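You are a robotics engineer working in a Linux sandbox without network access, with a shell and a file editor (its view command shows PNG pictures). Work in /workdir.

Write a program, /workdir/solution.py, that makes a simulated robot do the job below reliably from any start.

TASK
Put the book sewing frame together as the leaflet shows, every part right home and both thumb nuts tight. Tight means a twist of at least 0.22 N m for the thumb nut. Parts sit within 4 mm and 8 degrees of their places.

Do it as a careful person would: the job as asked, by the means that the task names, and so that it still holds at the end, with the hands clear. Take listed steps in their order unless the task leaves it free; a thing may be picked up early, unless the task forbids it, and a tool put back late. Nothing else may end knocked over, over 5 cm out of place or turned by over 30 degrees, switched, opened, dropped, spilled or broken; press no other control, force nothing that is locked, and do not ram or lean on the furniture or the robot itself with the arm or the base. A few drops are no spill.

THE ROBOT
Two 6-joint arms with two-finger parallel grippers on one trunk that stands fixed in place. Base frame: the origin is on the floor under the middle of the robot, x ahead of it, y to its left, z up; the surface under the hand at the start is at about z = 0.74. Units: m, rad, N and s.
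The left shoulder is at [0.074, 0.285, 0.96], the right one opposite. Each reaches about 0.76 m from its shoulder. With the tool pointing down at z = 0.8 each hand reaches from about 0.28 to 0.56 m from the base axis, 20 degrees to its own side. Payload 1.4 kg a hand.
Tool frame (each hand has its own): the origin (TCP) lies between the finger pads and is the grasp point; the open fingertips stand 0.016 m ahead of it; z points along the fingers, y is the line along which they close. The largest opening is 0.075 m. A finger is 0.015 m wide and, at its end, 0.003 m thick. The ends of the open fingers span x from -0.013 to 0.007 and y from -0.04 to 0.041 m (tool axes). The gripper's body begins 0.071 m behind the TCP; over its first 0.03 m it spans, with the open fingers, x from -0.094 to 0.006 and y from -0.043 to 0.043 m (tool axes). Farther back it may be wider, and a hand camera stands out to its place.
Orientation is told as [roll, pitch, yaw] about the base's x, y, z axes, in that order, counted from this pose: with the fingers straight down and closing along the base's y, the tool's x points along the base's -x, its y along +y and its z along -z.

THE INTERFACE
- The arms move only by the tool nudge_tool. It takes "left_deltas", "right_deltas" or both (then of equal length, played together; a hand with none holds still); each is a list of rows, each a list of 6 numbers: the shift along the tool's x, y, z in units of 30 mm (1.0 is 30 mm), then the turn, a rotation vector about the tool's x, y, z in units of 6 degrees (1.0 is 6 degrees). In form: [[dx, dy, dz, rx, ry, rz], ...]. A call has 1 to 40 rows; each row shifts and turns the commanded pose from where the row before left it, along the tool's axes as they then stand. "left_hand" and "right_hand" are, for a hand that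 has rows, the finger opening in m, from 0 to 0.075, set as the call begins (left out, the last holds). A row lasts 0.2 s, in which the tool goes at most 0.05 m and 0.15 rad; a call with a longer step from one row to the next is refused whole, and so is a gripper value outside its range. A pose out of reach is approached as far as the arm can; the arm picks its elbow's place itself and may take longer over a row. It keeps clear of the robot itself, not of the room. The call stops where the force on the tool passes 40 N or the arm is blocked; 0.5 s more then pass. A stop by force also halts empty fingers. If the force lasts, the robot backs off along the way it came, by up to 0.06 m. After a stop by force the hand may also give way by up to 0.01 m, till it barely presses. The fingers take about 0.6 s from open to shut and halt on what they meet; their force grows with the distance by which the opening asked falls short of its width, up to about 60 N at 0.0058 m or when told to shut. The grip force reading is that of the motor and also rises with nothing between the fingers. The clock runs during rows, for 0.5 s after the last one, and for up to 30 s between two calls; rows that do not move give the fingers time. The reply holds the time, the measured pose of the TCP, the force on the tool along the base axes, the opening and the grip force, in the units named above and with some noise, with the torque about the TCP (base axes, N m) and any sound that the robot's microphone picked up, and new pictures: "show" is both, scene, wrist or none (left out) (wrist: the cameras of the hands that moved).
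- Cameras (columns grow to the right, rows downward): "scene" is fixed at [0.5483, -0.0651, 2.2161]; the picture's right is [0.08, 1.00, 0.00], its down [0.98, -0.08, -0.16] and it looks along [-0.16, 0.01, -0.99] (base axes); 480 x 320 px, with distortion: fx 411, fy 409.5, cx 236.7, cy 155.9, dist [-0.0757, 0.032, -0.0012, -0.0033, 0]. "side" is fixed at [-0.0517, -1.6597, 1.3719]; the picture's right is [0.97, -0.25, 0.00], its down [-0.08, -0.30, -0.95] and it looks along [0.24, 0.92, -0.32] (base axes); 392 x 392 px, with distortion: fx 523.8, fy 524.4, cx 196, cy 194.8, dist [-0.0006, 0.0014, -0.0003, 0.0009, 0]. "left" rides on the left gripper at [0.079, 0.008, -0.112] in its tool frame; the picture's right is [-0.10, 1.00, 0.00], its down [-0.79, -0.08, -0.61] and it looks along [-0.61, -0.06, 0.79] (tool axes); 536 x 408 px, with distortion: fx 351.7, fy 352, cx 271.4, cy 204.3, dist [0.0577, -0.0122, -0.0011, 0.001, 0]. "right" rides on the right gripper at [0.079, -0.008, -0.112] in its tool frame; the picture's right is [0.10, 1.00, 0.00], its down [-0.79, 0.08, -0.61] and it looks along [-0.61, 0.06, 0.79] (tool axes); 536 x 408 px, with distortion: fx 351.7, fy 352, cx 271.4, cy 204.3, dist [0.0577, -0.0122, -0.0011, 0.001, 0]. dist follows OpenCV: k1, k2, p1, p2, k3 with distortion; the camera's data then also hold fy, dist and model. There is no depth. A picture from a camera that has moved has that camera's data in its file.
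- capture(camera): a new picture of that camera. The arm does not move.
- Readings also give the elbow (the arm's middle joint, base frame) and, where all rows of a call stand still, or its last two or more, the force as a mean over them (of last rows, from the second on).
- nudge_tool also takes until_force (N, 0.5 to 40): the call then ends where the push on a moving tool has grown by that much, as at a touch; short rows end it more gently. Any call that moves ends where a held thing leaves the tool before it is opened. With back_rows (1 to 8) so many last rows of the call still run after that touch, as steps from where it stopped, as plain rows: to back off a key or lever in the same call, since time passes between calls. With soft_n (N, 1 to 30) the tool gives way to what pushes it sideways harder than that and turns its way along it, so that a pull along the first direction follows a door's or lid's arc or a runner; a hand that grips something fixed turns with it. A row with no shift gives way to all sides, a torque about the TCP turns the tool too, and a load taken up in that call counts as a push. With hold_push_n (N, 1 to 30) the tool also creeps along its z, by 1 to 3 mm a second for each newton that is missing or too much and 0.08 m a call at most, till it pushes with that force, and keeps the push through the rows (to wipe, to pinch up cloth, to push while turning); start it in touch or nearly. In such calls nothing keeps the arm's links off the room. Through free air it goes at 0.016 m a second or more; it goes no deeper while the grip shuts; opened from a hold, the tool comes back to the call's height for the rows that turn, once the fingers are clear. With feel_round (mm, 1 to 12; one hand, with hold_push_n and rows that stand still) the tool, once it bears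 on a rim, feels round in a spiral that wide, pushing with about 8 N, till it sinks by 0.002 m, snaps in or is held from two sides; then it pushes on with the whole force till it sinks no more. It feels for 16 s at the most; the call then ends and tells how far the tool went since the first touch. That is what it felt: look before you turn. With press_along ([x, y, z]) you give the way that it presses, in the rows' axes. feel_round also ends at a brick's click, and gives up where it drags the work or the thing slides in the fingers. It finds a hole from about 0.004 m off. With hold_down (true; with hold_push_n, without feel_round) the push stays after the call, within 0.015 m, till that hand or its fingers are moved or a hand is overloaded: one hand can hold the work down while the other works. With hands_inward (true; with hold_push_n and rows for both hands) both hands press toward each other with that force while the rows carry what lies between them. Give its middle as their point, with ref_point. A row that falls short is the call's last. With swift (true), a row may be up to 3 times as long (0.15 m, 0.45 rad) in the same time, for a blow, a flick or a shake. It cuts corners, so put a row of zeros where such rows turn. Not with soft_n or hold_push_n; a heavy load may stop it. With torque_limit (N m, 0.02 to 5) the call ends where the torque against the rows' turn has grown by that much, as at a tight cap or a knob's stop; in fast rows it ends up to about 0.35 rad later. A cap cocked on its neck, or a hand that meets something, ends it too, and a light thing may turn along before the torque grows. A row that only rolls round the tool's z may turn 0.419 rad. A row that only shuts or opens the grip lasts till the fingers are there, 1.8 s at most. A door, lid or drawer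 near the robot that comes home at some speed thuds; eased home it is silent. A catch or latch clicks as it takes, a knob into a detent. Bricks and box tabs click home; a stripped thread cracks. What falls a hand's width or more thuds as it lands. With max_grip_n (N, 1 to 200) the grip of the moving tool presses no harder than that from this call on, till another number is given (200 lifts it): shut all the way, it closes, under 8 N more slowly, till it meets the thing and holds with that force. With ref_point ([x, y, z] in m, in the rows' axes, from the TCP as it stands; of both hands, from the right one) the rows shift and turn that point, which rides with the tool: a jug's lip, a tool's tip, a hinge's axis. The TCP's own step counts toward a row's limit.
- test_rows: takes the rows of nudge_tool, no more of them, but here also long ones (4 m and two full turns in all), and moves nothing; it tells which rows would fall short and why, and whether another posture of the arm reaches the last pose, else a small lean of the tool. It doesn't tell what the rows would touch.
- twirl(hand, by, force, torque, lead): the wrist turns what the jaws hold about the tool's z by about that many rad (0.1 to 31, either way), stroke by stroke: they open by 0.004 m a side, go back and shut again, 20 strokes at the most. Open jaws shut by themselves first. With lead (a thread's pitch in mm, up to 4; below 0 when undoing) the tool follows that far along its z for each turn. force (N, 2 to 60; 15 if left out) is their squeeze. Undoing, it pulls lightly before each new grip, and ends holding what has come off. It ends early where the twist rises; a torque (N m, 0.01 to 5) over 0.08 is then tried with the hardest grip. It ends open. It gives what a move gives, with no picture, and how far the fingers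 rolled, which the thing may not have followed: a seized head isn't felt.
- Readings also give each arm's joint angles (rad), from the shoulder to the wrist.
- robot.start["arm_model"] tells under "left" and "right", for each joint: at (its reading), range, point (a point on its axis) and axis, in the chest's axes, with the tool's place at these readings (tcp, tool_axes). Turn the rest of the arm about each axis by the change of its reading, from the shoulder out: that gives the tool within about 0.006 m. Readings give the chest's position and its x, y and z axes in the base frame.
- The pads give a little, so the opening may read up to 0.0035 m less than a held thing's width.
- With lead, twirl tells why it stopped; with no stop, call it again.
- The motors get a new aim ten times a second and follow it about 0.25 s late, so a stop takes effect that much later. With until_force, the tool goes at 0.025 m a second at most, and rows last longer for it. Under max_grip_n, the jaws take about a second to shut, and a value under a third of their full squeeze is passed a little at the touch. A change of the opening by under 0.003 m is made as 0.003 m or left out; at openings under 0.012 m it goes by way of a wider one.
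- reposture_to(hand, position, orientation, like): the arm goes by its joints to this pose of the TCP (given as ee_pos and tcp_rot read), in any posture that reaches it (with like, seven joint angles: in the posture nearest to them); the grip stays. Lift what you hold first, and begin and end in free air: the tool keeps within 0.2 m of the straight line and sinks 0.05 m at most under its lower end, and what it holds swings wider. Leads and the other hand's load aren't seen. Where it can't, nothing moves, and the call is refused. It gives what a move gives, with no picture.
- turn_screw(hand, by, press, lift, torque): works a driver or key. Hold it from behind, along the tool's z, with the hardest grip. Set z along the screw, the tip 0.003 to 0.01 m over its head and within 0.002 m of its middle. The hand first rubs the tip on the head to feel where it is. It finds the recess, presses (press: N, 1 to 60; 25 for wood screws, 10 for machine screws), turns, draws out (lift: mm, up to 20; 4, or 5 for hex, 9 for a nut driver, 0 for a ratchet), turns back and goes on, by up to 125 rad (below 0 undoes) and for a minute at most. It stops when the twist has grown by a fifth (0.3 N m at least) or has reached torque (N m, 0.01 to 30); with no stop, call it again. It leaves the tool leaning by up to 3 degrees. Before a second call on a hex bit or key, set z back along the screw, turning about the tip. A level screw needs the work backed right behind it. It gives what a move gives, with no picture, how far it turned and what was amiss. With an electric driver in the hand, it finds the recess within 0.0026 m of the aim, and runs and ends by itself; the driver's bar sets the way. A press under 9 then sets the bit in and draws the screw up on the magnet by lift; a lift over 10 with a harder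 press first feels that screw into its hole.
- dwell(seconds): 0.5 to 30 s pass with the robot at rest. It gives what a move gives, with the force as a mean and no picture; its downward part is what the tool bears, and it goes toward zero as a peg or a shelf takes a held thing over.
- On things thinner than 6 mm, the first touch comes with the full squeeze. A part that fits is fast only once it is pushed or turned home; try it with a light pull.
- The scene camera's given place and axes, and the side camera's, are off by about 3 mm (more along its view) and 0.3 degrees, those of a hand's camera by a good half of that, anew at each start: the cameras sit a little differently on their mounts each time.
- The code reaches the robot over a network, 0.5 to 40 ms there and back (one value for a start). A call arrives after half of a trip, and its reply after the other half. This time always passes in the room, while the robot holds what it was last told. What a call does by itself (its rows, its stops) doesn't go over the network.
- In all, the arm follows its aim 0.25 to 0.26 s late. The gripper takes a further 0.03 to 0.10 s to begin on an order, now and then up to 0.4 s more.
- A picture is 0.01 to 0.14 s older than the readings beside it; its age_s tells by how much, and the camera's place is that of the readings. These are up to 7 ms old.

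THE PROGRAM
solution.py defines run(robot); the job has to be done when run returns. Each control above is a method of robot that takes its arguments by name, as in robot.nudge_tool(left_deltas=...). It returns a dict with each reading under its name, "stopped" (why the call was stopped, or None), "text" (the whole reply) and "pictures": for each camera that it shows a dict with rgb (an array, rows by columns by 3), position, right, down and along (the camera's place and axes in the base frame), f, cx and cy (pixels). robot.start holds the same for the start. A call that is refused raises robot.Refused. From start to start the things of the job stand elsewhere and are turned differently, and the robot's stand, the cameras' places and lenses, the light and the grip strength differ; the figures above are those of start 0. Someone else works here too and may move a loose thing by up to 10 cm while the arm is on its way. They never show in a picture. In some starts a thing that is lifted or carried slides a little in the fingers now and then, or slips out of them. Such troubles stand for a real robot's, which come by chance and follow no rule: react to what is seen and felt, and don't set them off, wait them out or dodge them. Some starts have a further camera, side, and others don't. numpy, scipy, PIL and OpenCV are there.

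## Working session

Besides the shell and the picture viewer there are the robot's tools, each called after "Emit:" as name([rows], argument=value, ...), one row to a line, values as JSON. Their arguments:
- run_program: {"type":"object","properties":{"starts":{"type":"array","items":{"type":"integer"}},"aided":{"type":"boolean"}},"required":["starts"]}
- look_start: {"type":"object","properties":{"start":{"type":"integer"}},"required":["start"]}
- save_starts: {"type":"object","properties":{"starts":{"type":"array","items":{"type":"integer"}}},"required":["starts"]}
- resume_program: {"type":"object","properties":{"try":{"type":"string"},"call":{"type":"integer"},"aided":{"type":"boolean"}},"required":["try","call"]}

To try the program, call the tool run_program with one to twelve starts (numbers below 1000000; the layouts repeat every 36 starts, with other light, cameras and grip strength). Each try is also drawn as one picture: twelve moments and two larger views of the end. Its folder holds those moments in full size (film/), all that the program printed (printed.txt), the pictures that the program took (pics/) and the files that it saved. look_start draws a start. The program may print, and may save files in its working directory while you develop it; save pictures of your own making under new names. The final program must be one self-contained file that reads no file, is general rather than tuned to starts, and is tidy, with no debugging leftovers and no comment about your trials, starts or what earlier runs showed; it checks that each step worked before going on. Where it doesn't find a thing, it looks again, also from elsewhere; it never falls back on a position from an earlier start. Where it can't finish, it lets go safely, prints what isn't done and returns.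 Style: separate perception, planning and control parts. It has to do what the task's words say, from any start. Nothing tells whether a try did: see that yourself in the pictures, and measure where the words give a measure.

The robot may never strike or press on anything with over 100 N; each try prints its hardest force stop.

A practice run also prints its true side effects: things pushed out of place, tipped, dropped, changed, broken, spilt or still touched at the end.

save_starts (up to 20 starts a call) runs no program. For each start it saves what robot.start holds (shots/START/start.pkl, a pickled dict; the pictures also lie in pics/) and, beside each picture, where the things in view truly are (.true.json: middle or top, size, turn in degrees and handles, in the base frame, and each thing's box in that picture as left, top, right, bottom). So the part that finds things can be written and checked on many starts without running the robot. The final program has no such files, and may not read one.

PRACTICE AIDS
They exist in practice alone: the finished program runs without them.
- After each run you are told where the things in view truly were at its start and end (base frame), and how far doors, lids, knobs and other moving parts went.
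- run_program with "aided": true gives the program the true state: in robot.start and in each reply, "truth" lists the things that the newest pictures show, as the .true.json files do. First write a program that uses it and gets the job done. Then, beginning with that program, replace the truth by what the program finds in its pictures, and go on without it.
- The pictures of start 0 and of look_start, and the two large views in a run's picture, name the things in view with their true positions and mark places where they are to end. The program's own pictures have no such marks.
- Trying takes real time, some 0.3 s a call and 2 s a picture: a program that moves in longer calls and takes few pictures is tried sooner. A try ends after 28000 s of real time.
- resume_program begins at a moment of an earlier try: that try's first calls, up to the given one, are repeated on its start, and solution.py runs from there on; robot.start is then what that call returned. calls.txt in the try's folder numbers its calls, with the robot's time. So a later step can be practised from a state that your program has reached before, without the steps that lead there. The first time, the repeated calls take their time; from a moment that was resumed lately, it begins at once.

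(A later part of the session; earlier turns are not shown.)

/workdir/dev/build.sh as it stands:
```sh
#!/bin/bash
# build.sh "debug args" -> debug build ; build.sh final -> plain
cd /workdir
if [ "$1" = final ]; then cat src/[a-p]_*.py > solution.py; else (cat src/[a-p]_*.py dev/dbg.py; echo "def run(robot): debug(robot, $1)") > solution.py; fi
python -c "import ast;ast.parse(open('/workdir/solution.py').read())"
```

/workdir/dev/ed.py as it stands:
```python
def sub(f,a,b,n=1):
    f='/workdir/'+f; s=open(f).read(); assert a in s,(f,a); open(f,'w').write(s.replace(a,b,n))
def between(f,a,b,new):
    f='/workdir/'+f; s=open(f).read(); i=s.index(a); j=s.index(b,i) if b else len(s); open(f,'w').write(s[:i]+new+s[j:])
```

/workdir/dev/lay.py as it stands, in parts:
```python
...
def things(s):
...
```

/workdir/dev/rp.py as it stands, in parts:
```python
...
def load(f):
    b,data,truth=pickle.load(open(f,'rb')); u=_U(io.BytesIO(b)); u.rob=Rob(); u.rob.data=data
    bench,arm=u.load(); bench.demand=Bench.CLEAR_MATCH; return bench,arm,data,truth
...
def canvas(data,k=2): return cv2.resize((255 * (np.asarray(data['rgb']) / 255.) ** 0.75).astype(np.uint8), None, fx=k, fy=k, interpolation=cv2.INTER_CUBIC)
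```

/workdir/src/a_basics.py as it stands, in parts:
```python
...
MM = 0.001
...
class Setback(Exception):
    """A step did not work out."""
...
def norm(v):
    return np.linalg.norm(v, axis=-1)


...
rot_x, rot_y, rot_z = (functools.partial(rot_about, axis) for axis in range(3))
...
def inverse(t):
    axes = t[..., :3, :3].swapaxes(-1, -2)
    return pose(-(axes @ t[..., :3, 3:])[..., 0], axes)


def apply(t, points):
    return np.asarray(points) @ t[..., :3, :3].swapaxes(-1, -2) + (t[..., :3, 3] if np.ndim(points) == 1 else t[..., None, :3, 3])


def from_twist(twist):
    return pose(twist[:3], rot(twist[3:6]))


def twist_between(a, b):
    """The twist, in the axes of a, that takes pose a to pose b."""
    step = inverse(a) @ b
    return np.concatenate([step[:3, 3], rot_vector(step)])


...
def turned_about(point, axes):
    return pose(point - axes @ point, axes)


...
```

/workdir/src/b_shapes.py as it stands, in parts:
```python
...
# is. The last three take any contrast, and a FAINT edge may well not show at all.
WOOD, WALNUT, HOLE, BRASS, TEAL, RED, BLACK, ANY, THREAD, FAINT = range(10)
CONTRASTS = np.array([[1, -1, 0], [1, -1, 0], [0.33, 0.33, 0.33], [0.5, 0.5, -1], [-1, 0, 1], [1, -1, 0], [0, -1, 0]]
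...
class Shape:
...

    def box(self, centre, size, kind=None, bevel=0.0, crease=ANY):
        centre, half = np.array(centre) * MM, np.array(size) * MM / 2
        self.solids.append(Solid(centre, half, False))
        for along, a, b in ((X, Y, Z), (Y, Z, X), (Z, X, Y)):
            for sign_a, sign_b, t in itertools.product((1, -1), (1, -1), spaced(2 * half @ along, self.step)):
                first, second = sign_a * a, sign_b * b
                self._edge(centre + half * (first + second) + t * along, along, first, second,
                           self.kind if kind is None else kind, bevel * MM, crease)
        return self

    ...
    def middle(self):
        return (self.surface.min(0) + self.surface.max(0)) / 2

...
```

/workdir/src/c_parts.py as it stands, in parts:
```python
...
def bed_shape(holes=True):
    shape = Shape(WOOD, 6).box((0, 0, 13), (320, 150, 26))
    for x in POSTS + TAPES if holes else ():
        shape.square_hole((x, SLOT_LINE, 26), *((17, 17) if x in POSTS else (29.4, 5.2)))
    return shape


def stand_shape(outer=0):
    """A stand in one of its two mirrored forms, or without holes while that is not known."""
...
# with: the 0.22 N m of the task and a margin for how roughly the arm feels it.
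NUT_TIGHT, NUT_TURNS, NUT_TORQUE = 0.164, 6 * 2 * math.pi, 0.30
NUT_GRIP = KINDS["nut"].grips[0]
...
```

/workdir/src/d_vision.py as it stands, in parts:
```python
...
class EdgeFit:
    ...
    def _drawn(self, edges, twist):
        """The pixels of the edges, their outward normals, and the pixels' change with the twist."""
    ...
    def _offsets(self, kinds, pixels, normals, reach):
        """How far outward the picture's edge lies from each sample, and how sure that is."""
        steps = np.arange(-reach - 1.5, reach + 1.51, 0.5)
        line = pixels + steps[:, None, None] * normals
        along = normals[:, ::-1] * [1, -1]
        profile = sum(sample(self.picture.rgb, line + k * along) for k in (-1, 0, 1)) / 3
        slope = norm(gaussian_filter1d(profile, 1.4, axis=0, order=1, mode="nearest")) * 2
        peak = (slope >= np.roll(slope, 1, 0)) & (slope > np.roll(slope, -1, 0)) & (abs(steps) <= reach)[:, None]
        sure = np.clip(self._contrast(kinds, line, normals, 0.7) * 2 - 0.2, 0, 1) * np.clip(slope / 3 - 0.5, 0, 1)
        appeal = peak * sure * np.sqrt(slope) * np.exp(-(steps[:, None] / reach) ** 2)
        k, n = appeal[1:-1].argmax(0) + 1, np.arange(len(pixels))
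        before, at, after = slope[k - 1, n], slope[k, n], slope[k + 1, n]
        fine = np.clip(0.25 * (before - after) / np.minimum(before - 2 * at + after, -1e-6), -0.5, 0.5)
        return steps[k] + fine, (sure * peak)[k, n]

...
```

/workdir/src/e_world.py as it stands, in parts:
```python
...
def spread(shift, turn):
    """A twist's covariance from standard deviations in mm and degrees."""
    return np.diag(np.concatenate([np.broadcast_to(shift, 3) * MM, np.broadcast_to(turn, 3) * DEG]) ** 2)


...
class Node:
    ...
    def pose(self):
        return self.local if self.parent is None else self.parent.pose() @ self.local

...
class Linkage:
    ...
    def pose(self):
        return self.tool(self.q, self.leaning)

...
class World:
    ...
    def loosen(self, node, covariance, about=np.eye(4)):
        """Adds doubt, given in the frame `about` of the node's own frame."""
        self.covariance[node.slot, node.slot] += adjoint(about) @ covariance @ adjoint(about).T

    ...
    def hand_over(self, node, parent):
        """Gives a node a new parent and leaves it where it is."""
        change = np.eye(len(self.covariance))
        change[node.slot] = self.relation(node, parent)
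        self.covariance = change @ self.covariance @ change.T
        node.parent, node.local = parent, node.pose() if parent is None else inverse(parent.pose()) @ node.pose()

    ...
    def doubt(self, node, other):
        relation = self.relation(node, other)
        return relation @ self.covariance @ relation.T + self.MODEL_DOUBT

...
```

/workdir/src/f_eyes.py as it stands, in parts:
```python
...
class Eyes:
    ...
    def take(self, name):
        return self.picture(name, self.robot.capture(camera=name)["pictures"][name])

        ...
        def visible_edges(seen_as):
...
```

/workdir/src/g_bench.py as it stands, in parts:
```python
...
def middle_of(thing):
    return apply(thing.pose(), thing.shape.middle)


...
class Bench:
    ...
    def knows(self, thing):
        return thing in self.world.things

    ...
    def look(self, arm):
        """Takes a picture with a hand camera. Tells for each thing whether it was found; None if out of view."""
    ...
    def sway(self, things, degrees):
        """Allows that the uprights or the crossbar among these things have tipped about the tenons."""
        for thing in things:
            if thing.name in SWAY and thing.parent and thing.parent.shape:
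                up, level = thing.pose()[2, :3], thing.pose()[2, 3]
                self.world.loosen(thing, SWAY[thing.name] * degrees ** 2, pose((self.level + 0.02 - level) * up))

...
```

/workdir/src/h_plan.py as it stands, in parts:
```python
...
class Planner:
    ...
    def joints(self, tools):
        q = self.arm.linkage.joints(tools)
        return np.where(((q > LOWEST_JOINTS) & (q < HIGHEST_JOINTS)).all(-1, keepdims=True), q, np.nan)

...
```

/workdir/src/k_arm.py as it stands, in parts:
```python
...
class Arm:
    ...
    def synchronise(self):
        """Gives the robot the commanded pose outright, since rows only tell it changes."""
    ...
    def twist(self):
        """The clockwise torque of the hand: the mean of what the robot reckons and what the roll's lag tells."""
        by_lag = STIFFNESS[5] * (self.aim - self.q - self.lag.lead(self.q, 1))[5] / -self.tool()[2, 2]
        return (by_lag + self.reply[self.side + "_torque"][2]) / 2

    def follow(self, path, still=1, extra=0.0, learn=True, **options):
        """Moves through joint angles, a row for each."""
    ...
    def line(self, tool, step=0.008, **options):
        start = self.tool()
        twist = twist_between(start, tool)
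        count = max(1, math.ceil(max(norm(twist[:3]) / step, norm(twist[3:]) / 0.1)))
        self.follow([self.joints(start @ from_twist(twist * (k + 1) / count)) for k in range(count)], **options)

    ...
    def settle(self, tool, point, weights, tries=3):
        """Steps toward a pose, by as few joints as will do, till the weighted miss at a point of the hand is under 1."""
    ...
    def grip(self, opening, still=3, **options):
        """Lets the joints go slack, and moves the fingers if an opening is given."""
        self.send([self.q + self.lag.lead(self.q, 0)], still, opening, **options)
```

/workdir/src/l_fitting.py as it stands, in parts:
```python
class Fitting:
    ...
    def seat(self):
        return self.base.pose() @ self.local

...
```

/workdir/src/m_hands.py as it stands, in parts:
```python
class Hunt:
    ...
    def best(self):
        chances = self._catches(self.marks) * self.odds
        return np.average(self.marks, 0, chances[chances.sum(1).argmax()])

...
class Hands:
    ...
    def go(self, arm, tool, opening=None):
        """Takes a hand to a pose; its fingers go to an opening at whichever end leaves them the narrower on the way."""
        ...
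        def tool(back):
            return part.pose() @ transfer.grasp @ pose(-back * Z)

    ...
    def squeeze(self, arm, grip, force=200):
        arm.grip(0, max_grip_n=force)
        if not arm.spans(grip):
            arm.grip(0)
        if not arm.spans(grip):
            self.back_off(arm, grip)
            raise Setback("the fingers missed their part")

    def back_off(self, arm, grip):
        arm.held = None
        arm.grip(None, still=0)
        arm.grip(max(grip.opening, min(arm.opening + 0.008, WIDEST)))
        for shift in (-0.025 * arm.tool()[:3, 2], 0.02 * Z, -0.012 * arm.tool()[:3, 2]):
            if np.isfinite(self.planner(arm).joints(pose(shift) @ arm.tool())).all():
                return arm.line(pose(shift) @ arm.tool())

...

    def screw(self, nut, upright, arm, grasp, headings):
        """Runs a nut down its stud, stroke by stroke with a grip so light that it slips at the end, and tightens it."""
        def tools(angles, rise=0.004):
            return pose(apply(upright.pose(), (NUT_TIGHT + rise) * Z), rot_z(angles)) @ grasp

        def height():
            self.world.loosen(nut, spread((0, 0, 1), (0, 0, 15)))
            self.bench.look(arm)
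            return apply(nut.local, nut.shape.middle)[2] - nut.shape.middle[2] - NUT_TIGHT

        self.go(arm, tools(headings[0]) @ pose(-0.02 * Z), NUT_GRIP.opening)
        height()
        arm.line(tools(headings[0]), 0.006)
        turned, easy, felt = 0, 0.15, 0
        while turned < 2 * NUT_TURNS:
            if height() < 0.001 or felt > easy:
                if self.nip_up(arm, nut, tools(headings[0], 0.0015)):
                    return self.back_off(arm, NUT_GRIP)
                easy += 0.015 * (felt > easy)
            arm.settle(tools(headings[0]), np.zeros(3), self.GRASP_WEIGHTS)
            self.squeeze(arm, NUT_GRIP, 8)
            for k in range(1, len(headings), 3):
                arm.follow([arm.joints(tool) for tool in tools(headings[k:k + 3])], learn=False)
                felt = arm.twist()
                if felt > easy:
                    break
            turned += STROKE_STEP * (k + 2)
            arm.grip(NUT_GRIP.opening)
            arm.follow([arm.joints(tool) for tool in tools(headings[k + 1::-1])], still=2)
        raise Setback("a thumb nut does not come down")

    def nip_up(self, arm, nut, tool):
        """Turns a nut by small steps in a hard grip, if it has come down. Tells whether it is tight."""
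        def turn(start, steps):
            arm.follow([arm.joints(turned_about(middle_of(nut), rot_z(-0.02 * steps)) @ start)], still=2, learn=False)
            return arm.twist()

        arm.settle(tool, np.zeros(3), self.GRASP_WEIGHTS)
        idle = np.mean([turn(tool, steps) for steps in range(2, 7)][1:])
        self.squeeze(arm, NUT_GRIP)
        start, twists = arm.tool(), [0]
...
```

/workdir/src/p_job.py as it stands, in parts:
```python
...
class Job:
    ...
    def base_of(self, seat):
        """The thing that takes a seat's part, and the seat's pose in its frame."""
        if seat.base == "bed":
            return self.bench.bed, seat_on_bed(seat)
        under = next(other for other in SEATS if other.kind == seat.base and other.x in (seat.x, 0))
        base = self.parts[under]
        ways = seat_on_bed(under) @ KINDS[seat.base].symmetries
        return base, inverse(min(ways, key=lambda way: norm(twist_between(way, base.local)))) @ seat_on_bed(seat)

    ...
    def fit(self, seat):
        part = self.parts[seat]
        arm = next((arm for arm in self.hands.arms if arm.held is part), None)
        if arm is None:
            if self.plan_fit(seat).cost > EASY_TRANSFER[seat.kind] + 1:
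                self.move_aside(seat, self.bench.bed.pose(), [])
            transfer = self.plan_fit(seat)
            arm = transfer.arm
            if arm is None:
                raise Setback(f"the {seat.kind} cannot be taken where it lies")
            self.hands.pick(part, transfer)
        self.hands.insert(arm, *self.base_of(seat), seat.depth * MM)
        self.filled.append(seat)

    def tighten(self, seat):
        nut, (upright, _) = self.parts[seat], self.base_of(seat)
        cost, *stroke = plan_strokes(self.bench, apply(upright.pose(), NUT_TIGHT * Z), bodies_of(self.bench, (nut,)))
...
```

```bash
cd /workdir && cat > dev/c6.py <<'E'
# free 6-dof fits of big things: residuals by edge group. c6.py pattern kind
exec(open('/workdir/dev/rp.py').read())
G={}; SH=[]
for f in sorted(glob.glob(f'/workdir/runs/{sys.argv[1]}/l*.pkl'))[::int(sys.argv[3]) if len(sys.argv)>3 else 1]:
    bench,arm,data,truth=load(f); pic=bench.eyes.take(arm.side); eye=pic.camera.pose()[:3,3]
    for t in bench.things[sys.argv[2]]:
        if not bench.knows(t) or norm(middle_of(t)-eye)>.4 or t in bench.unread: continue
        if t.name=='bed': t.shape=bed_shape()
        if t.name=='stand': t.shape=stand_shape(-1 if middle_of(t)[1]>0 else 1)
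        fit=bench.eyes.fit(pic,t,bench.world.doubt(t,pic.camera)+spread(1.5,.5)); m=fit.best(least=90)
        if not m or m.share<.5: continue
        E=fit.visible_edges(fit.guess@from_twist(m.twist)); px,nm,ch=fit._drawn(E,m.twist); off,sure=fit._offsets(E.kinds,px,nm,4); sc=pic.focal[0]/apply(fit.guess,E.points)[:,2]*MM
        SH.append(m.share)
        for p,tg,k,o,s_,q in zip(E.points/MM,E.tangents,E.kinds,off,sure,sc):
            G.setdefault((int(k),'vert' if abs(tg[2])>.9 else 'xy'[int(abs(tg[1])>.9)]+('top' if p[2]>8 else 'bot')),[]).append((o/q,s_))
for k in sorted(G):
    a=np.array(G[k]); g=a[a[:,1]>.5]
    if len(a)>25: print(*k,'n',len(a),f"sure {a[:,1].mean():.2f} off",np.round(np.percentile(g[:,0],[10,25,50,75,90]),2).tolist() if len(g) else '')
print(len(SH),np.round(np.percentile(SH,[0,10,50,100]),2).tolist())
E
python dev/c6.py '0[23][08]*' bed 2 & python dev/c6.py '0[23][08]*' stand 3 > /tmp/o1; wait; cat /tmp/o1; python dev/c6.py '030*' crossbar 3
```

```text
0 vert n 100 sure 0.98 off [-0.45, -0.17, 0.05, 0.58, 1.09]
0 xbot n 1032 sure 0.93 off [-1.77, -1.05, -0.21, -0.09, -0.02]
0 xtop n 1381 sure 0.96 off [-0.28, -0.13, -0.02, 0.06, 0.15]
0 ybot n 117 sure 0.97 off [-1.41, -0.7, -0.18, -0.01, 0.13]
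0 ytop n 753 sure 0.99 off [-0.16, -0.03, 0.06, 0.17, 0.4]
2 xtop n 1778 sure 1.00 off [-0.11, 0.0, 0.08, 0.19, 0.29]
2 ytop n 502 sure 0.95 off [-0.3, -0.08, 0.02, 0.11, 0.28]
7 xtop n 1080 sure 0.98 off [-0.21, -0.08, 0.07, 0.39, 0.62]
7 ytop n 44 sure 1.00 off [-0.03, 0.05, 0.32, 0.64, 0.87]
9 ytop n 47 sure 0.94 off [-0.1, -0.01, 0.13, 0.32, 0.54]
42 [0.68, 0.74, 0.87, 1.0]
1 vert n 153 sure 1.00 off [-0.13, -0.07, 0.0, 0.08, 0.18]
1 xbot n 410 sure 1.00 off [-0.23, -0.18, -0.11, -0.04, 0.01]
1 xtop n 579 sure 1.00 off [-0.22, -0.11, -0.03, 0.06, 0.14]
1 ybot n 151 sure 0.92 off [-0.26, -0.2, -0.14, -0.05, 0.18]
1 ytop n 536 sure 0.98 off [-0.15, -0.06, 0.04, 0.13, 0.22]
2 xtop n 844 sure 1.00 off [-0.23, -0.12, -0.04, 0.04, 0.11]
2 ytop n 218 sure 1.00 off [-0.59, -0.23, 0.04, 0.29, 0.46]
7 xtop n 416 sure 0.98 off [-0.13, -0.06, 0.01, 0.06, 0.12]
7 ytop n 177 sure 1.00 off [-0.16, -0.06, 0.06, 0.14, 0.18]
22 [0.88, 0.91, 0.97, 1.0]
0 vert n 49 sure 0.52 off [-0.49, -0.33, -0.22, -0.16, -0.13]
0 xbot n 433 sure 0.98 off [-0.19, -0.11, -0.04, 0.02, 0.05]
0 xtop n 999 sure 0.92 off [-0.13, -0.07, 0.0, 0.12, 0.37]
0 ybot n 41 sure 0.40 off [0.12, 0.3, 0.55, 0.73, 0.78]
2 xtop n 585 sure 1.00 off [-0.07, 0.01, 0.07, 0.14, 0.27]
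2 ytop n 160 sure 0.99 off [-0.06, 0.02, 0.13, 0.21, 0.31]
7 xtop n 218 sure 0.84 off [-0.24, -0.18, -0.11, -0.04, 0.16]
9 xbot n 379 sure 0.93 off [-0.05, -0.01, 0.02, 0.06, 0.1]
24 [0.78, 0.82, 0.92, 0.98]
```

```bash
cd /workdir && cat > /tmp/z.py <<'E'
exec(open('/workdir/dev/rp.py').read())
out=[]
for n,(x0,y0) in ((18,(170,0)),(17,(420,0)),(52,(410,60))):
    bench,arm,data,truth=load(f'/workdir/runs/030_start3/l{n:03d}.pkl'); pic=bench.eyes.take(arm.side); t=bench.bed
    fit=bench.eyes.fit(pic,t,bench.world.doubt(t,pic.camera)+spread(1.5,.5)); m=fit.best()
    E=fit.visible_edges(fit.guess@from_twist(m.twist)); px,nm,ch=fit._drawn(E,m.twist); off,sure=fit._offsets(E.kinds,px,nm,4)
    k=5; im=canvas(data,k)
    for p,q in zip(px,px+off[:,None]*nm):
        cv2.circle(im,tuple(np.round(p*k+2).astype(int).tolist()),1,(0,255,255),-1); cv2.circle(im,tuple(np.round(q*k+2).astype(int).tolist()),1,(255,0,0),-1)
    out.append(im[y0*k:(y0+110)*k,x0*k:(x0+100)*k][::-1,::-1])
cv2.imwrite('/workdir/v/a.png',np.hstack(out)[...,::-1])
E
python /tmp/z.py
```

```text
(no output)
```

View /workdir/v/a.png

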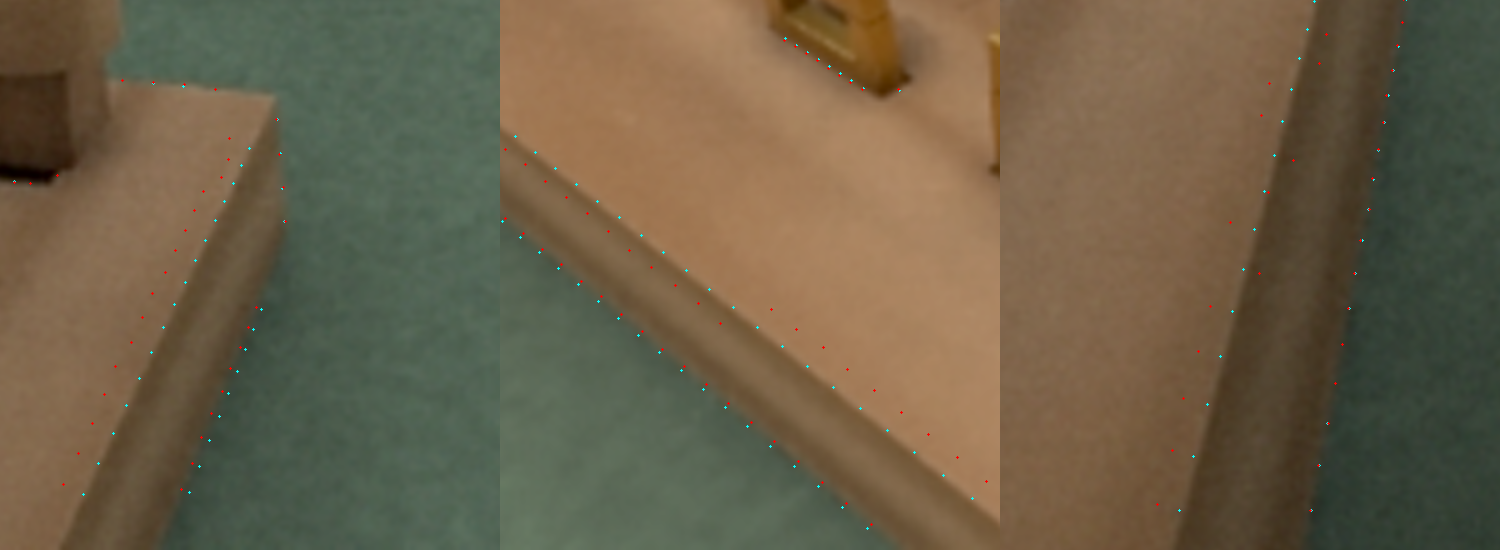

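```bash
cd /workdir && PYTHONPATH=dev python - <<'E'
from ed import *
sub('src/d_vision.py',"        slope = norm(","        profile -= 0.7 * profile.mean(-1, keepdims=True) * (kinds == WOOD)[:, None]\n        slope = norm(")
E
python dev/c6.py '0[23][08]*' bed 2 & python dev/c6.py '030*' crossbar 3 > /tmp/o1; wait; cat /tmp/o1;  awk '/= step 14/{f=1} /= step 17/{f=0} f' runs/030_start3/log.txt | grep -A9 -E "nip_up c(610|905)" | cut -c1-100;  grep -A20 -E "nip_up c(877)" runs/030_start3/log.txt| cut -c1-100
```

```text
0 vert n 100 sure 1.00 off [-0.32, -0.16, 0.08, 0.73, 1.03]
0 xbot n 1030 sure 0.88 off [-1.86, -1.43, -0.24, -0.09, -0.03]
0 xtop n 1382 sure 0.97 off [-0.19, -0.1, -0.02, 0.05, 0.12]
0 ybot n 116 sure 0.99 off [-1.03, -0.71, -0.13, 0.0, 0.09]
0 ytop n 752 sure 0.99 off [-0.13, -0.02, 0.05, 0.14, 0.37]
2 xtop n 1778 sure 1.00 off [-0.11, -0.0, 0.08, 0.18, 0.29]
2 ytop n 502 sure 0.96 off [-0.27, -0.07, 0.03, 0.11, 0.23]
7 xtop n 1079 sure 0.98 off [-0.13, -0.05, 0.08, 0.47, 0.63]
7 ytop n 45 sure 1.00 off [-0.28, 0.18, 0.4, 0.63, 0.82]
9 ytop n 47 sure 0.94 off [-0.14, -0.04, 0.1, 0.29, 0.5]
42 [0.68, 0.73, 0.82, 1.0]
0 vert n 49 sure 0.50 off [-0.38, -0.29, -0.21, -0.12, -0.09]
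0 xbot n 433 sure 0.99 off [-0.22, -0.14, -0.06, 0.02, 0.07]
0 xtop n 998 sure 0.92 off [-0.09, -0.04, 0.01, 0.07, 0.12]
0 ybot n 41 sure 0.40 off [0.12, 0.17, 0.22, 0.27, 0.29]
2 xtop n 585 sure 1.00 off [-0.06, 0.01, 0.07, 0.15, 0.26]
2 ytop n 160 sure 0.99 off [-0.07, 0.03, 0.13, 0.21, 0.27]
7 xtop n 218 sure 0.84 off [-0.23, -0.18, -0.1, -0.03, 0.2]
9 xbot n 379 sure 0.93 off [-0.05, -0.01, 0.03, 0.07, 0.11]
24 [0.78, 0.83, 0.94, 0.99]
  > nip_up c610 p79 left nut[429 297 923] [430 296 932]
    twist -0.07 read 0.03 q5 -1.84 lag -1 w 0.0502 [429.1 294.1 931.5]
    twist -0.08 read 0.01 q5 -1.81 lag -1 w 0.0502 [430.3 299.3 932.2]
    twist -0.05 read 0.03 q5 -1.80 lag 4 w 0.0502 [429.4 292.7 932.3]
    twist -0.10 read 0.02 q5 -1.77 lag -5 w 0.0502 [429.9 301.  931.6]
    twist -0.16 read 0.0 q5 -1.77 lag -17 w 0.0502 [429.9 292.5 931.8]
    twist 0.12 read 0.2 q5 -1.76 lag 20 w 0.0338 [429.9 294.  931.8]
    twist 0.18 read 0.25 q5 -1.74 lag 26 w 0.0338 [429.5 292.8 931.6]
    twist 0.20 read 0.27 q5 -1.72 lag 28 w 0.0338 [429.9 293.4 931.8]
    twist 0.25 read 0.37 q5 -1.70 lag 29 w 0.0338 [429.8 292.5 931.6]
--
  > nip_up c905 p107 left nut[450  34 921] [445  31 933]
    twist -0.04 read 0.05 q5 -1.08 lag 2 w 0.0504 [444.5  35.9 928.6]
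    twist -0.07 read 0.04 q5 -1.05 lag -2 w 0.0504 [446.4  30.  935.5]
    twist -0.06 read 0.03 q5 -1.03 lag -0 w 0.0504 [442.9  32.3 928.1]
    twist -0.06 read 0.02 q5 -1.01 lag 2 w 0.0504 [448.3  32.1 936.7]
    twist -0.04 read 0.05 q5 -0.99 lag 2 w 0.0504 [439.3  33.7 926.6]
    twist 0.16 read 0.27 q5 -0.97 lag 19 w 0.0346 [440.3  30.8 927.9]
    twist 0.24 read 0.29 q5 -0.96 lag 30 w 0.0346 [439.2  30.4 928.1]
    twist 0.33 read 0.45 q5 -0.94 lag 32 w 0.0346 [440.2  30.8 927.4]
  > nip_up c877 p106 left nut[450  34 921] [445  31 933]
    twist -0.03 read 0.09 q5 -1.07 lag -1 w 0.0499 [443.4  36.7 930.2]
    twist -0.04 read 0.04 q5 -1.05 lag 2 w 0.0499 [445.9  27.5 934.7]
    twist -0.02 read 0.06 q5 -1.03 lag 4 w 0.0499 [443.4  34.2 928.6]
    twist -0.06 read 0.03 q5 -1.01 lag -1 w 0.0499 [447.8  26.9 939.2]
    twist -0.08 read 0.02 q5 -0.98 lag -3 w 0.0499 [445.5  35.8 930.9]
    twist -0.02 read 0.06 q5 -0.95 lag 4 w 0.0343 [446.7  34.7 931. ]
    twist 0.03 read 0.07 q5 -0.94 lag 11 w 0.0343 [445.6  34.5 931. ]
    twist -0.03 read 0.07 q5 -0.91 lag 0 w 0.0343 [447.6  34.9 930.6]
    twist 0.00 read 0.07 q5 -0.89 lag 7 w 0.0343 [445.9  34.  931.1]
    twist -0.02 read 0.08 q5 -0.86 lag 2 w 0.0343 [446.7  35.6 930.9]
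    twist -0.01 read 0.04 q5 -0.85 lag 7 w 0.0343 [445.7  34.7 931. ]
    twist -0.02 read 0.07 q5 -0.82 lag 2 w 0.0343 [447.2  35.9 930.7]
    twist -0.04 read 0.04 q5 -0.80 lag 3 w 0.0343 [445.7  34.6 931. ]
    twist 0.01 read 0.1 q5 -0.78 lag 6 w 0.0343 [447.5  35.7 930.9]
    twist 0.05 read 0.04 q5 -0.73 lag 19 w 0.0355 [444.5  34.9 936.4]
    twist 0.05 read 0.07 q5 -0.33 lag 16 w 0.0355 [444.   37.1 936.6]
    twist 0.08 read 0.11 q5 0.03 lag 18 w 0.0355 [445.4  39.2 936.4]
    twist 0.09 read 0.18 q5 0.41 lag 13 w 0.0346 [448.5  39.2 936.4]
    twist -0.04 read 0.05 q5 0.81 lag 2 w 0.0356 [450.7  40.  936.1]
    twist 0.07 read 0.14 q5 1.21 lag 13 w 0.0354 [452.3  41.2 935.7]
```

```bash
cd /workdir && cat > /tmp/z.py <<'E'
exec(open('/workdir/dev/rp.py').read())
for n in (3,50,67,70,73,76,79,87,95,105,107):
    bench,arm,data,truth=load(f'/workdir/runs/030_start3/l{n:03d}.pkl'); a=bench.arms['left']; print(n,a.lag.parts[:,0]*1e3,a.lag.parts[:,1]*1e3,(a.aim-a.q)*1e3)
E
python /tmp/z.py; sed -i "s/('top' if p\[2\]>8 else 'bot'))/('top' if p[2]>8 else 'bot')+('+' if p[1]>0 else '-')*(len(sys.argv)>4))/" dev/c6.py; python dev/c6.py '0[23][08]*' bed 2 s | grep -E "^(0|7) x"; grep -n "" runs/030_start3/calls.txt | sed -n '470,474p' | cut -c1-300
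```

```text
3 [-0.  -4.1 -2.9 -1.  -2.2  0.6] [ 7.7  5.8 13.5 10.2 11.8  9.7] [  1.9 -26.7 -29.2  18.5  -2.3   0.4]
50 [-0.6 -3.9 -3.9 -0.4 -0.  -0.2] [ 7.3  4.  19.9 10.9 12.   8. ] [  2.4  26.6  16.1  -4.5 -10.7   3.5]
67 [-0.9 -4.1 -5.   1.5 -0.3  0. ] [ 8.2  5.1 15.1 11.7 12.9  8.9] [ -7.6 -22.2 -19.9  12.3  -0.1  -8. ]
70 [-0.9 -4.1 -3.7 -0.2  0.4 -0.3] [ 8.1  3.4 17.5 13.4 12.2 10.3] [ -9.  -20.3  13.3 -14.3  -2.2 -11. ]
73 [-1.7 -1.1 -5.8  1.8  0.3 -1.5] [ 9.8  0.9 13.7 11.4 12.3 15.1] [-13.7 -15.    5.   -7.6  -2.7 -18.4]
76 [-2.4 -2.7 -3.6 -1.4 -0.8 -2.5] [10.3  3.6 17.7 14.5 12.4 16.1] [-14.3 -22.1  19.4 -18.5   0.5 -24.3]
79 [-3.7  1.  -5.6 -1.1 -1.7 -3.3] [13.2  1.9 14.1  9.5 13.3 19.3] [-18.7 -12.4   2.4  -5.2  -6.2 -25.7]
87 [-1.9 -2.7 -3.5 -1.9 -1.  -1.9] [ 8.7  3.1 14.3 10.3 14.2 10.7] [ -6.9 -23.5   1.3  15.2 -14.9  -7.2]
95 [-0.5 -2.4 -8.7  4.4 -0.  -1.2] [ 7.2  7.1 17.8 14.5 14.2 10.4] [ -7.   23.3 -30.4  20.5 -12.9 -10.5]
105 [ -2.3  -2.2 -12.6  11.3  -1.7  -2.7] [ 9.2  9.  24.7 15.4 14.  13.5] [-12.1  23.  -31.7  25.1 -13.9 -18. ]
107 [ -2.8   2.2 -14.6  15.9  -2.6  -3.6] [10.4  8.2 28.3 16.4 14.1 16.9] [-15.9  29.6 -42.5  32.8 -17.  -20.4]
0 xbot- n 1030 sure 0.88 off [-1.86, -1.43, -0.24, -0.09, -0.03]
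0 xtop+ n 1346 sure 0.96 off [-0.19, -0.1, -0.02, 0.05, 0.12]
0 xtop- n 36 sure 1.00 off [-0.09, -0.06, 0.02, 0.09, 0.12]
7 xtop- n 1079 sure 0.98 off [-0.13, -0.05, 0.08, 0.47, 0.63]
470:470 668.9 s nudge_tool
471:471 670.2 s nudge_tool
472:472 671.5 s nudge_tool
473:473 672.9 s nudge_tool
474:474 674.2 s nudge_tool
```

```bash
cd /workdir && cat > /tmp/z.py <<'E'
exec(open('/workdir/dev/rp.py').read())
for f in sorted(glob.glob(f'/workdir/runs/0[23][08]*/l*.pkl'))[::2]:
    bench,arm,data,truth=load(f); pic=bench.eyes.take(arm.side); eye=pic.camera.pose()[:3,3]; t=bench.bed
    if not bench.knows(t) or norm(middle_of(t)-eye)>.4 or t in bench.unread: continue
    t.shape=bed_shape()
    fit=bench.eyes.fit(pic,t,bench.world.doubt(t,pic.camera)+spread(1.5,.5)); m=fit.best(least=90)
    if not m or m.share<.5: continue
    E=fit.visible_edges(fit.guess@from_twist(m.twist)); px,nm,ch=fit._drawn(E,m.twist); off,sure=fit._offsets(E.kinds,px,nm,4); sc=pic.focal[0]/apply(fit.guess,E.points)[:,2]*MM
    k=(E.points[:,2]<.001)&(abs(E.tangents[:,0])>.9)
    if k.sum()>12: print(f[14:-4],apply(inverse(t.pose()),eye)*1e3,[round(float(np.median((off/sc)[k&(abs(E.points[:,0]-x)<.04)])),1) if (k&(abs(E.points[:,0]-x)<.04)).any() else None for x in (-.12,-.04,.04,.12)])
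E
python /tmp/z.py
```

```text
028_start3/l008 [ 105.7 -201.7  188.8] [-1.7, -1.8, -1.9, None]
028_start3/l029 [ -35.4 -134.   186. ] [-0.1, -0.1, -0.2, -0.2]
028_start3/l031 [ -36.5 -132.2  159.1] [-0.1, -0.1, -0.1, -0.2]
028_start3/l033 [ -35.3 -140.   176.6] [-0.1, -0.1, -0.1, -0.2]
028_start3/l041 [  18.3 -182.5   74.6] [None, -1.5, -1.5, -1.5]
028_start3/l047 [  89.8 -183.8  108.4] [None, -1.3, -1.2, -1.8]
028_start3/l049 [  88.3 -185.    91.7] [None, -0.8, -0.9, -1.0]
028_start3/l055 [ -89.7 -148.5  158.4] [-0.1, -0.1, -0.1, None]
028_start3/l057 [ -89.2 -149.3  138.3] [-0.1, -0.1, -0.2, None]
028_start3/l071 [-248.  -108.3  232.1] [None, -0.1, -0.1, -0.1]
028_start3/l073 [-248.7 -105.6  214.6] [None, -0.0, -0.1, -0.1]
028_start6/l005 [ -12.6 -228.7  187.4] [-2.1, -2.1, -2.1, -2.2]
028_start6/l007 [ 168.  -253.   239.2] [-1.7, -1.8, -1.8, -1.9]
028_start6/l022 [ 131.4 -248.   113.4] [None, None, -2.2, -2.2]
028_start6/l042 [-229.  -304.3  110.2] [-2.1, -2.2, None, None]
028_start6/l046 [ -33.8 -179.4  102.3] [-1.5, -1.4, -1.6, None]
028_start6/l048 [ -34.4 -195.9  111.6] [-1.9, -1.9, -2.0, -2.0]
028_start6/l050 [ -33.1 -196.8  102.6] [-1.5, -1.6, -1.5, None]
028_start6/l056 [  35.2 -150.2  170.8] [None, -1.3, -1.3, None]
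028_start6/l058 [  28.9 -147.8  152.5] [None, -0.0, -0.1, -0.1]
028_start6/l060 [  31.7 -149.5  140. ] [None, -0.0, -0.0, -0.1]
028_start6/l066 [  86.6 -152.2  153.8] [None, -0.1, -0.1, -0.1]
028_start6/l068 [  85.5 -154.   135.8] [None, -0.1, -0.1, -0.0]
028_start6/l074 [ -90.  -150.6  161.1] [-0.1, -0.1, -0.1, None]
028_start6/l076 [ -89.5 -152.2  141.9] [-0.1, -0.0, -0.0, None]
030_start3/l008 [ 165.1 -135.    83.4] [-1.6, -1.8, None, None]
030_start3/l010 [ 165.1 -135.    83.5] [-1.6, -1.8, None, None]
030_start3/l016 [ 205.2 -150.   237.8] [-0.9, -1.0, -1.0, None]
030_start3/l030 [ 213.  -157.8  221.8] [-1.1, -1.1, -1.1, None]
030_start3/l040 [ 227.3 -140.4  262.2] [-0.2, -0.3, None, None]
030_start3/l042 [ 226.7 -143.4  204.4] [-0.5, -0.7, -0.9, None]
```

```bash
cd /workdir && PYTHONPATH=dev python - <<'E'
from ed import *
f='src/b_shapes.py'
between(f,"WOOD, WALNUT, HOLE","Solid =",'''WOOD, SHADED, WALNUT, HOLE, BRASS, TEAL, RED, BLACK, ANY, THREAD, FAINT = range(11)
CONTRASTS = np.array([[1, -1, 0]] * 3 + [[0.33, 0.33, 0.33], [0.5, 0.5, -1], [-1, 0, 1], [1, -1, 0], [0, -1, 0]]
                     + [[0, 0, 0]] * 3, np.float32)
VAGUENESS = np.array([0.3, 1.5, 0.3, 0.2, 0.3, 0.25, 0.25, 0.35, 0.35, 0.7, 0.4]) * MM

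''')
sub(f,"bevel=0.0, crease=ANY):","bevel=0.0, crease=ANY, sole=None):")
sub(f,"self.kind if kind is None else kind, bevel * MM, crease)","((first + second)[2] < 0 and sole) or kind or self.kind, bevel * MM, crease)")
sub('src/c_parts.py',"(320, 150, 26))","(320, 150, 26), sole=SHADED)")
sub('src/c_parts.py',"6 * 2 * math.pi, 0.30","6 * 2 * math.pi, 0.35")
f='src/m_hands.py'
between(f,"    def screw(",None,'''    def screw(self, nut, upright, arm, grasp, headings):
        """Runs a nut down its stud, stroke by stroke with a grip so light that it slips at the end, and tightens it."""
        def tools(angles, rise=0.004):
            return pose(apply(upright.pose(), (NUT_TIGHT + rise) * Z), rot_z(angles)) @ grasp

        def height():
            self.bench.sway((upright.parent,), 0.15)
            self.world.loosen(nut, spread((0.1, 0.1, 1), (0, 0, 15)))
            self.bench.look(arm)
            return apply(nut.local, nut.shape.middle)[2] - nut.shape.middle[2] - NUT_TIGHT

        self.go(arm, tools(headings[0]) @ pose(-0.02 * Z), NUT_GRIP.opening)
        height()
        arm.line(tools(headings[0]), 0.006)
        stroke, felt = headings[0] - headings[-1], []
        while len(felt) * stroke < 2 * NUT_TURNS:
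            arm.synchronise()
            left = height()
            heavy = not felt or felt[-1] > min(0.16, np.median(felt) + 0.05) or len(felt) * stroke > NUT_TURNS
            if left < 0.0035 and heavy and self.nip_up(arm, nut, tools(headings[0], 0.001)):
                return self.back_off(arm, NUT_GRIP)
            rise = np.clip(left, 0.002, 0.006)
            arm.settle(tools(headings[0], rise), np.zeros(3), self.GRASP_WEIGHTS)
            self.squeeze(arm, NUT_GRIP, 8)
            arm.follow([arm.joints(tool) for tool in tools(headings[1:], rise)], learn=False)
            felt.append(arm.twist())
            arm.grip(NUT_GRIP.opening)
            arm.follow([arm.joints(tool) for tool in tools(headings[-2::-1], rise + 0.002)], still=0)
        raise Setback("a thumb nut does not come down")

    def nip_up(self, arm, nut, tool):
        """Turns a nut by small steps in a hard grip, if it has come down. Tells whether it is tight."""
        def turn(start, steps):
            arm.follow([arm.joints(turned_about(middle_of(nut), rot_z(-0.02 * steps)) @ start)], still=2, learn=False)
            return arm.twist()

        arm.settle(tool, np.zeros(3), self.GRASP_WEIGHTS)
        idle = np.median([turn(tool, steps) for steps in range(2, 6)][1:])
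        self.squeeze(arm, NUT_GRIP)
        start, twists = arm.tool(), [0]
        while len(twists) < 6 or max(twists) > 0.014 * len(twists):
            twists.append(turn(start, len(twists)) - max(idle, 0))
            if np.mean(twists[-2:]) > NUT_TORQUE or sum(twist > 0.8 * NUT_TORQUE for twist in twists) > 6:
                return True
        arm.grip(NUT_GRIP.opening)
        return False


''')
f='src/p_job.py'
sub(f,'''        self.filled.append(seat)
''','''        self.filled.append(seat)
        for upright in self.bench.things["upright"] if seat.kind == "crossbar" else ():
            self.bench.world.hand_over(upright, part)
''')
sub(f,"twist_between(way, base.local)","twist_between(self.bench.bed.pose() @ way, base.pose())")
E
dev/build.sh "tries=4"
```

```text
(no output)
```

Emit:
run_program(starts=[0,6,22,25], aided=true)

```text
start 0: the program ran to its end; ended at 1341 s after 897 calls; force stops 0; side effects: none; picture: runs/031_start0/film.png
truly, at the start (base frame, m): frame bed middle [0.442, -0.095, 0.753], turned -86.0 degrees; tape hanger middle [0.265, 0.285, 0.747], turned 130.0 degrees; tape anchor middle [0.356, 0.252, 0.773], turned -106.0 degrees; tape hanger middle [0.214, 0.211, 0.747], turned 85.0 degrees; tape anchor middle [0.331, -0.401, 0.773], turned -102.0 degrees; tape hanger middle [0.51, -0.385, 0.747], turned 166.0 degrees; tape anchor middle [0.344, -0.342, 0.773], turned -102.0 degrees; tape hanger middle [0.327, -0.184, 0.747], turned 2.0 degrees; upright middle [0.461, 0.349, 0.84], turned -106.0 degrees; height collar middle [0.391, 0.368, 0.778], turned -106.0 degrees; upright middle [0.392, -0.477, 0.84], turned -102.0 degrees; height collar middle [0.32, -0.462, 0.778], turned -102.0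 degrees; crossbar middle [0.258, -0.063, 0.748], turned -89.0 degrees; thumb nut middle [0.312, 0.136, 0.749], turned 53.0 degrees; thumb nut middle [0.505, -0.3, 0.749], turned 89.0 degrees; parts stand middle [0.368, -0.409, 0.754], turned -102.0 degrees
truly, at the end (base frame, m): frame bed middle [0.442, -0.095, 0.753], turned -86.0 degrees; tape hanger middle [0.265, 0.285, 0.747], turned 130.0 degrees; tape hanger middle [0.214, 0.211, 0.747], turned 85.0 degrees; tape anchor middle [0.407, -0.178, 0.771], turned -86.0 degrees; tape hanger middle [0.407, -0.178, 0.898], turned 97.0 degrees; tape anchor middle [0.403, -0.125, 0.771], turned -86.0 degrees; tape hanger middle [0.404, -0.125, 0.898], turned 93.0 degrees; upright middle [0.394, 0.035, 0.838], turned -179.0 degrees; height collar middle [0.394, 0.035, 0.886], turned 180.0 degrees; upright middle [0.41, -0.229, 0.838], turned -89.0 degrees; height collar middle [0.41, -0.229, 0.886], turned -157.0 degrees; crossbar middle [0.403, -0.097, 0.904], turned -87.0 degrees; thumb nut middle [0.394, 0.035, 0.921], turned 95.0 degrees; thumb nut middle [0.41, -0.229, 0.921], turned 65.0 degrees; leaflet middle [0.667, -0.138, 0.873], turned -84.0 degrees; parts stand middle [0.368, -0.409, 0.754], turned -102.0 degrees

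start 6: the program ran to its end; ended at 2021 s after 1504 calls; force stops 0; side effects: frame hanger is still touched; picture: runs/031_start6/film.png
truly, at the start (base frame, m): frame bed middle [0.611, 0.065, 0.753], turned -90.0 degrees; tape anchor middle [0.46, 0.337, 0.773], turned -92.0 degrees; tape hanger middle [0.532, 0.541, 0.747], turned -68.0 degrees; tape anchor middle [0.458, 0.277, 0.773], turned -92.0 degrees; tape hanger middle [0.613, 0.338, 0.747], turned -137.0 degrees; tape anchor middle [0.404, -0.257, 0.773], turned -70.0 degrees; tape hanger middle [0.331, -0.079, 0.747], turned 50.0 degrees; tape anchor middle [0.383, -0.2, 0.773], turned -70.0 degrees; tape hanger middle [0.588, -0.238, 0.747], turned -107.0 degrees; upright middle [0.537, 0.397, 0.84], turned -92.0 degrees; height collar middle [0.464, 0.399, 0.778], turned -92.0 degrees; upright middle [0.495, -0.29, 0.84], turned -70.0 degrees; height collar middle [0.427, -0.315, 0.778], turned -70.0 degrees; crossbar middle [0.383, 0.152, 0.748], turned 97.0 degrees; thumb nut middle [0.681, 0.32, 0.749], turned 2.0 degrees; thumb nut middle [0.42, -0.09, 0.749], turned -73.0 degrees
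truly, at the end (base frame, m): frame bed middle [0.433, 0.072, 0.753], turned -85.0 degrees; tape anchor middle [0.386, 0.15, 0.771], turned -85.0 degrees; tape hanger middle [0.384, 0.15, 0.96], turned 81.0 degrees; tape anchor middle [0.391, 0.096, 0.771], turned -85.0 degrees; tape hanger middle [0.391, 0.097, 0.898], turned 95.0 degrees; tape anchor middle [0.4, -0.013, 0.771], turned -85.0 degrees; tape hanger middle [0.396, 0.042, 0.898], turned 95.0 degrees; tape anchor middle [0.395, 0.041, 0.771], turned -85.0 degrees; tape hanger middle [0.4, -0.011, 0.898], turned 95.0 degrees; upright middle [0.382, 0.2, 0.838], turned -88.0 degrees; height collar middle [0.383, 0.201, 0.886], turned -111.0 degrees; upright middle [0.404, -0.063, 0.838], turned 2.0 degrees; height collar middle [0.405, -0.062, 0.886], turned -87.0 degrees; crossbar middle [0.394, 0.069, 0.904], turned 95.0 degrees; thumb nut middle [0.382, 0.2, 0.921], turned -25.0 degrees; thumb nut middle [0.404, -0.063, 0.921], turned -91.0 degrees

start 22: the program ran to its end; ended at 965 s after 732 calls; force stops 0; side effects: frame nut is still touched; picture: runs/031_start22/film.png
truly, at the start (base frame, m): frame bed middle [0.459, 0.021, 0.753], turned -88.0 degrees; tape anchor middle [0.382, 0.305, 0.773], turned -81.0 degrees; tape hanger middle [0.203, 0.279, 0.747], turned 3.0 degrees; tape anchor middle [0.392, 0.245, 0.773], turned -81.0 degrees; tape hanger middle [0.258, 0.419, 0.747], turned 156.0 degrees; tape anchor middle [0.335, -0.265, 0.773], turned -90.0 degrees; tape hanger middle [0.205, -0.215, 0.747], turned -16.0 degrees; tape anchor middle [0.335, -0.205, 0.773], turned -90.0 degrees; tape hanger middle [0.332, -0.421, 0.747], turned -107.0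 degrees; upright middle [0.446, 0.378, 0.84], turned -81.0 degrees; height collar middle [0.374, 0.366, 0.778], turned -81.0 degrees; upright middle [0.41, -0.327, 0.84], turned -90.0 degrees; height collar middle [0.337, -0.327, 0.778], turned -90.0 degrees; crossbar middle [0.29, 0.061, 0.748], turned -98.0 degrees; thumb nut middle [0.216, 0.186, 0.749], turned -15.0 degrees; thumb nut middle [0.216, -0.103, 0.749], turned 71.0 degrees
truly, at the end (base frame, m): frame bed middle [0.459, 0.021, 0.753], turned -88.0 degrees; tape anchor middle [0.416, 0.101, 0.771], turned -88.0 degrees; tape hanger middle [0.359, 0.454, 0.747], turned -174.0 degrees; tape anchor middle [0.418, 0.047, 0.771], turned -87.0 degrees; tape hanger middle [0.258, 0.419, 0.747], turned 156.0 degrees; tape anchor middle [0.422, -0.062, 0.771], turned -88.0 degrees; tape hanger middle [0.302, -0.501, 0.747], turned -46.0 degrees; tape anchor middle [0.42, -0.008, 0.771], turned -88.0 degrees; tape hanger middle [0.323, -0.406, 0.747], turned -34.0 degrees; upright middle [0.412, 0.159, 0.856], turned -94.0 degrees; height collar middle [0.409, 0.158, 0.904], turned -49.0 degrees; upright middle [0.424, -0.109, 0.839], turned -178.0 degrees; height collar middle [0.424, -0.106, 0.886], turned 1.0 degrees; crossbar middle [0.416, 0.026, 0.914], turned -87.0 degrees; thumb nut middle [0.407, 0.158, 0.946], turned 16.0 degrees; thumb nut middle [0.216, -0.103, 0.749], turned 71.0 degrees

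start 25: the program ran to its end; ended at 1881 s after 1357 calls; force stops 0; side effects: frame hanger is still touched; picture: runs/031_start25/film.png
truly, at the start (base frame, m): frame bed middle [0.434, -0.04, 0.753], turned 90.0 degrees; tape anchor middle [0.336, 0.278, 0.773], turned -71.0 degrees; tape hanger middle [0.197, 0.356, 0.747], turned 130.0 degrees; tape anchor middle [0.355, 0.222, 0.773], turned -71.0 degrees; tape hanger middle [0.411, 0.496, 0.747], turned 56.0 degrees; tape anchor middle [0.31, -0.362, 0.773], turned -88.0 degrees; tape hanger middle [0.201, -0.27, 0.747], turned 51.0 degrees; tape anchor middle [0.308, -0.302, 0.773], turned -88.0 degrees; tape hanger middle [0.521, -0.398, 0.747], turned -153.0 degrees; upright middle [0.387, 0.361, 0.84], turned -71.0 degrees; height collar middle [0.318, 0.338, 0.778], turned -71.0 degrees; upright middle [0.388, -0.42, 0.84], turned -88.0 degrees; height collar middle [0.315, -0.423, 0.778], turned -88.0 degrees; crossbar middle [0.259, -0.044, 0.748], turned -88.0 degrees; thumb nut middle [0.239, 0.218, 0.749], turned -5.0 degrees; thumb nut middle [0.476, -0.297, 0.749], turned 49.0 degrees
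truly, at the end (base frame, m): frame bed middle [0.35, -0.039, 0.753], turned 92.0 degrees; tape anchor middle [0.387, 0.044, 0.771], turned -88.0 degrees; tape hanger middle [0.389, -0.01, 0.898], turned 93.0 degrees; tape anchor middle [0.389, -0.01, 0.771], turned -89.0 degrees; tape hanger middle [0.387, 0.044, 0.898], turned 92.0 degrees; tape anchor middle [0.393, -0.119, 0.771], turned -88.0 degrees; tape hanger middle [0.392, -0.065, 0.96], turned 124.0 degrees; tape anchor middle [0.391, -0.065, 0.771], turned -87.0 degrees; tape hanger middle [0.26, -0.592, 0.747], turned -83.0 degrees; upright middle [0.385, 0.095, 0.838], turned 180.0 degrees; height collar middle [0.385, 0.094, 0.886], turned -48.0 degrees; upright middle [0.396, -0.169, 0.838], turned 180.0 degrees; height collar middle [0.397, -0.169, 0.886], turned -114.0 degrees; crossbar middle [0.391, -0.037, 0.904], turned -88.0 degrees; thumb nut middle [0.385, 0.095, 0.921], turned -51.0 degrees; thumb nut middle [0.396, -0.169, 0.921], turned -5.0 degrees
```

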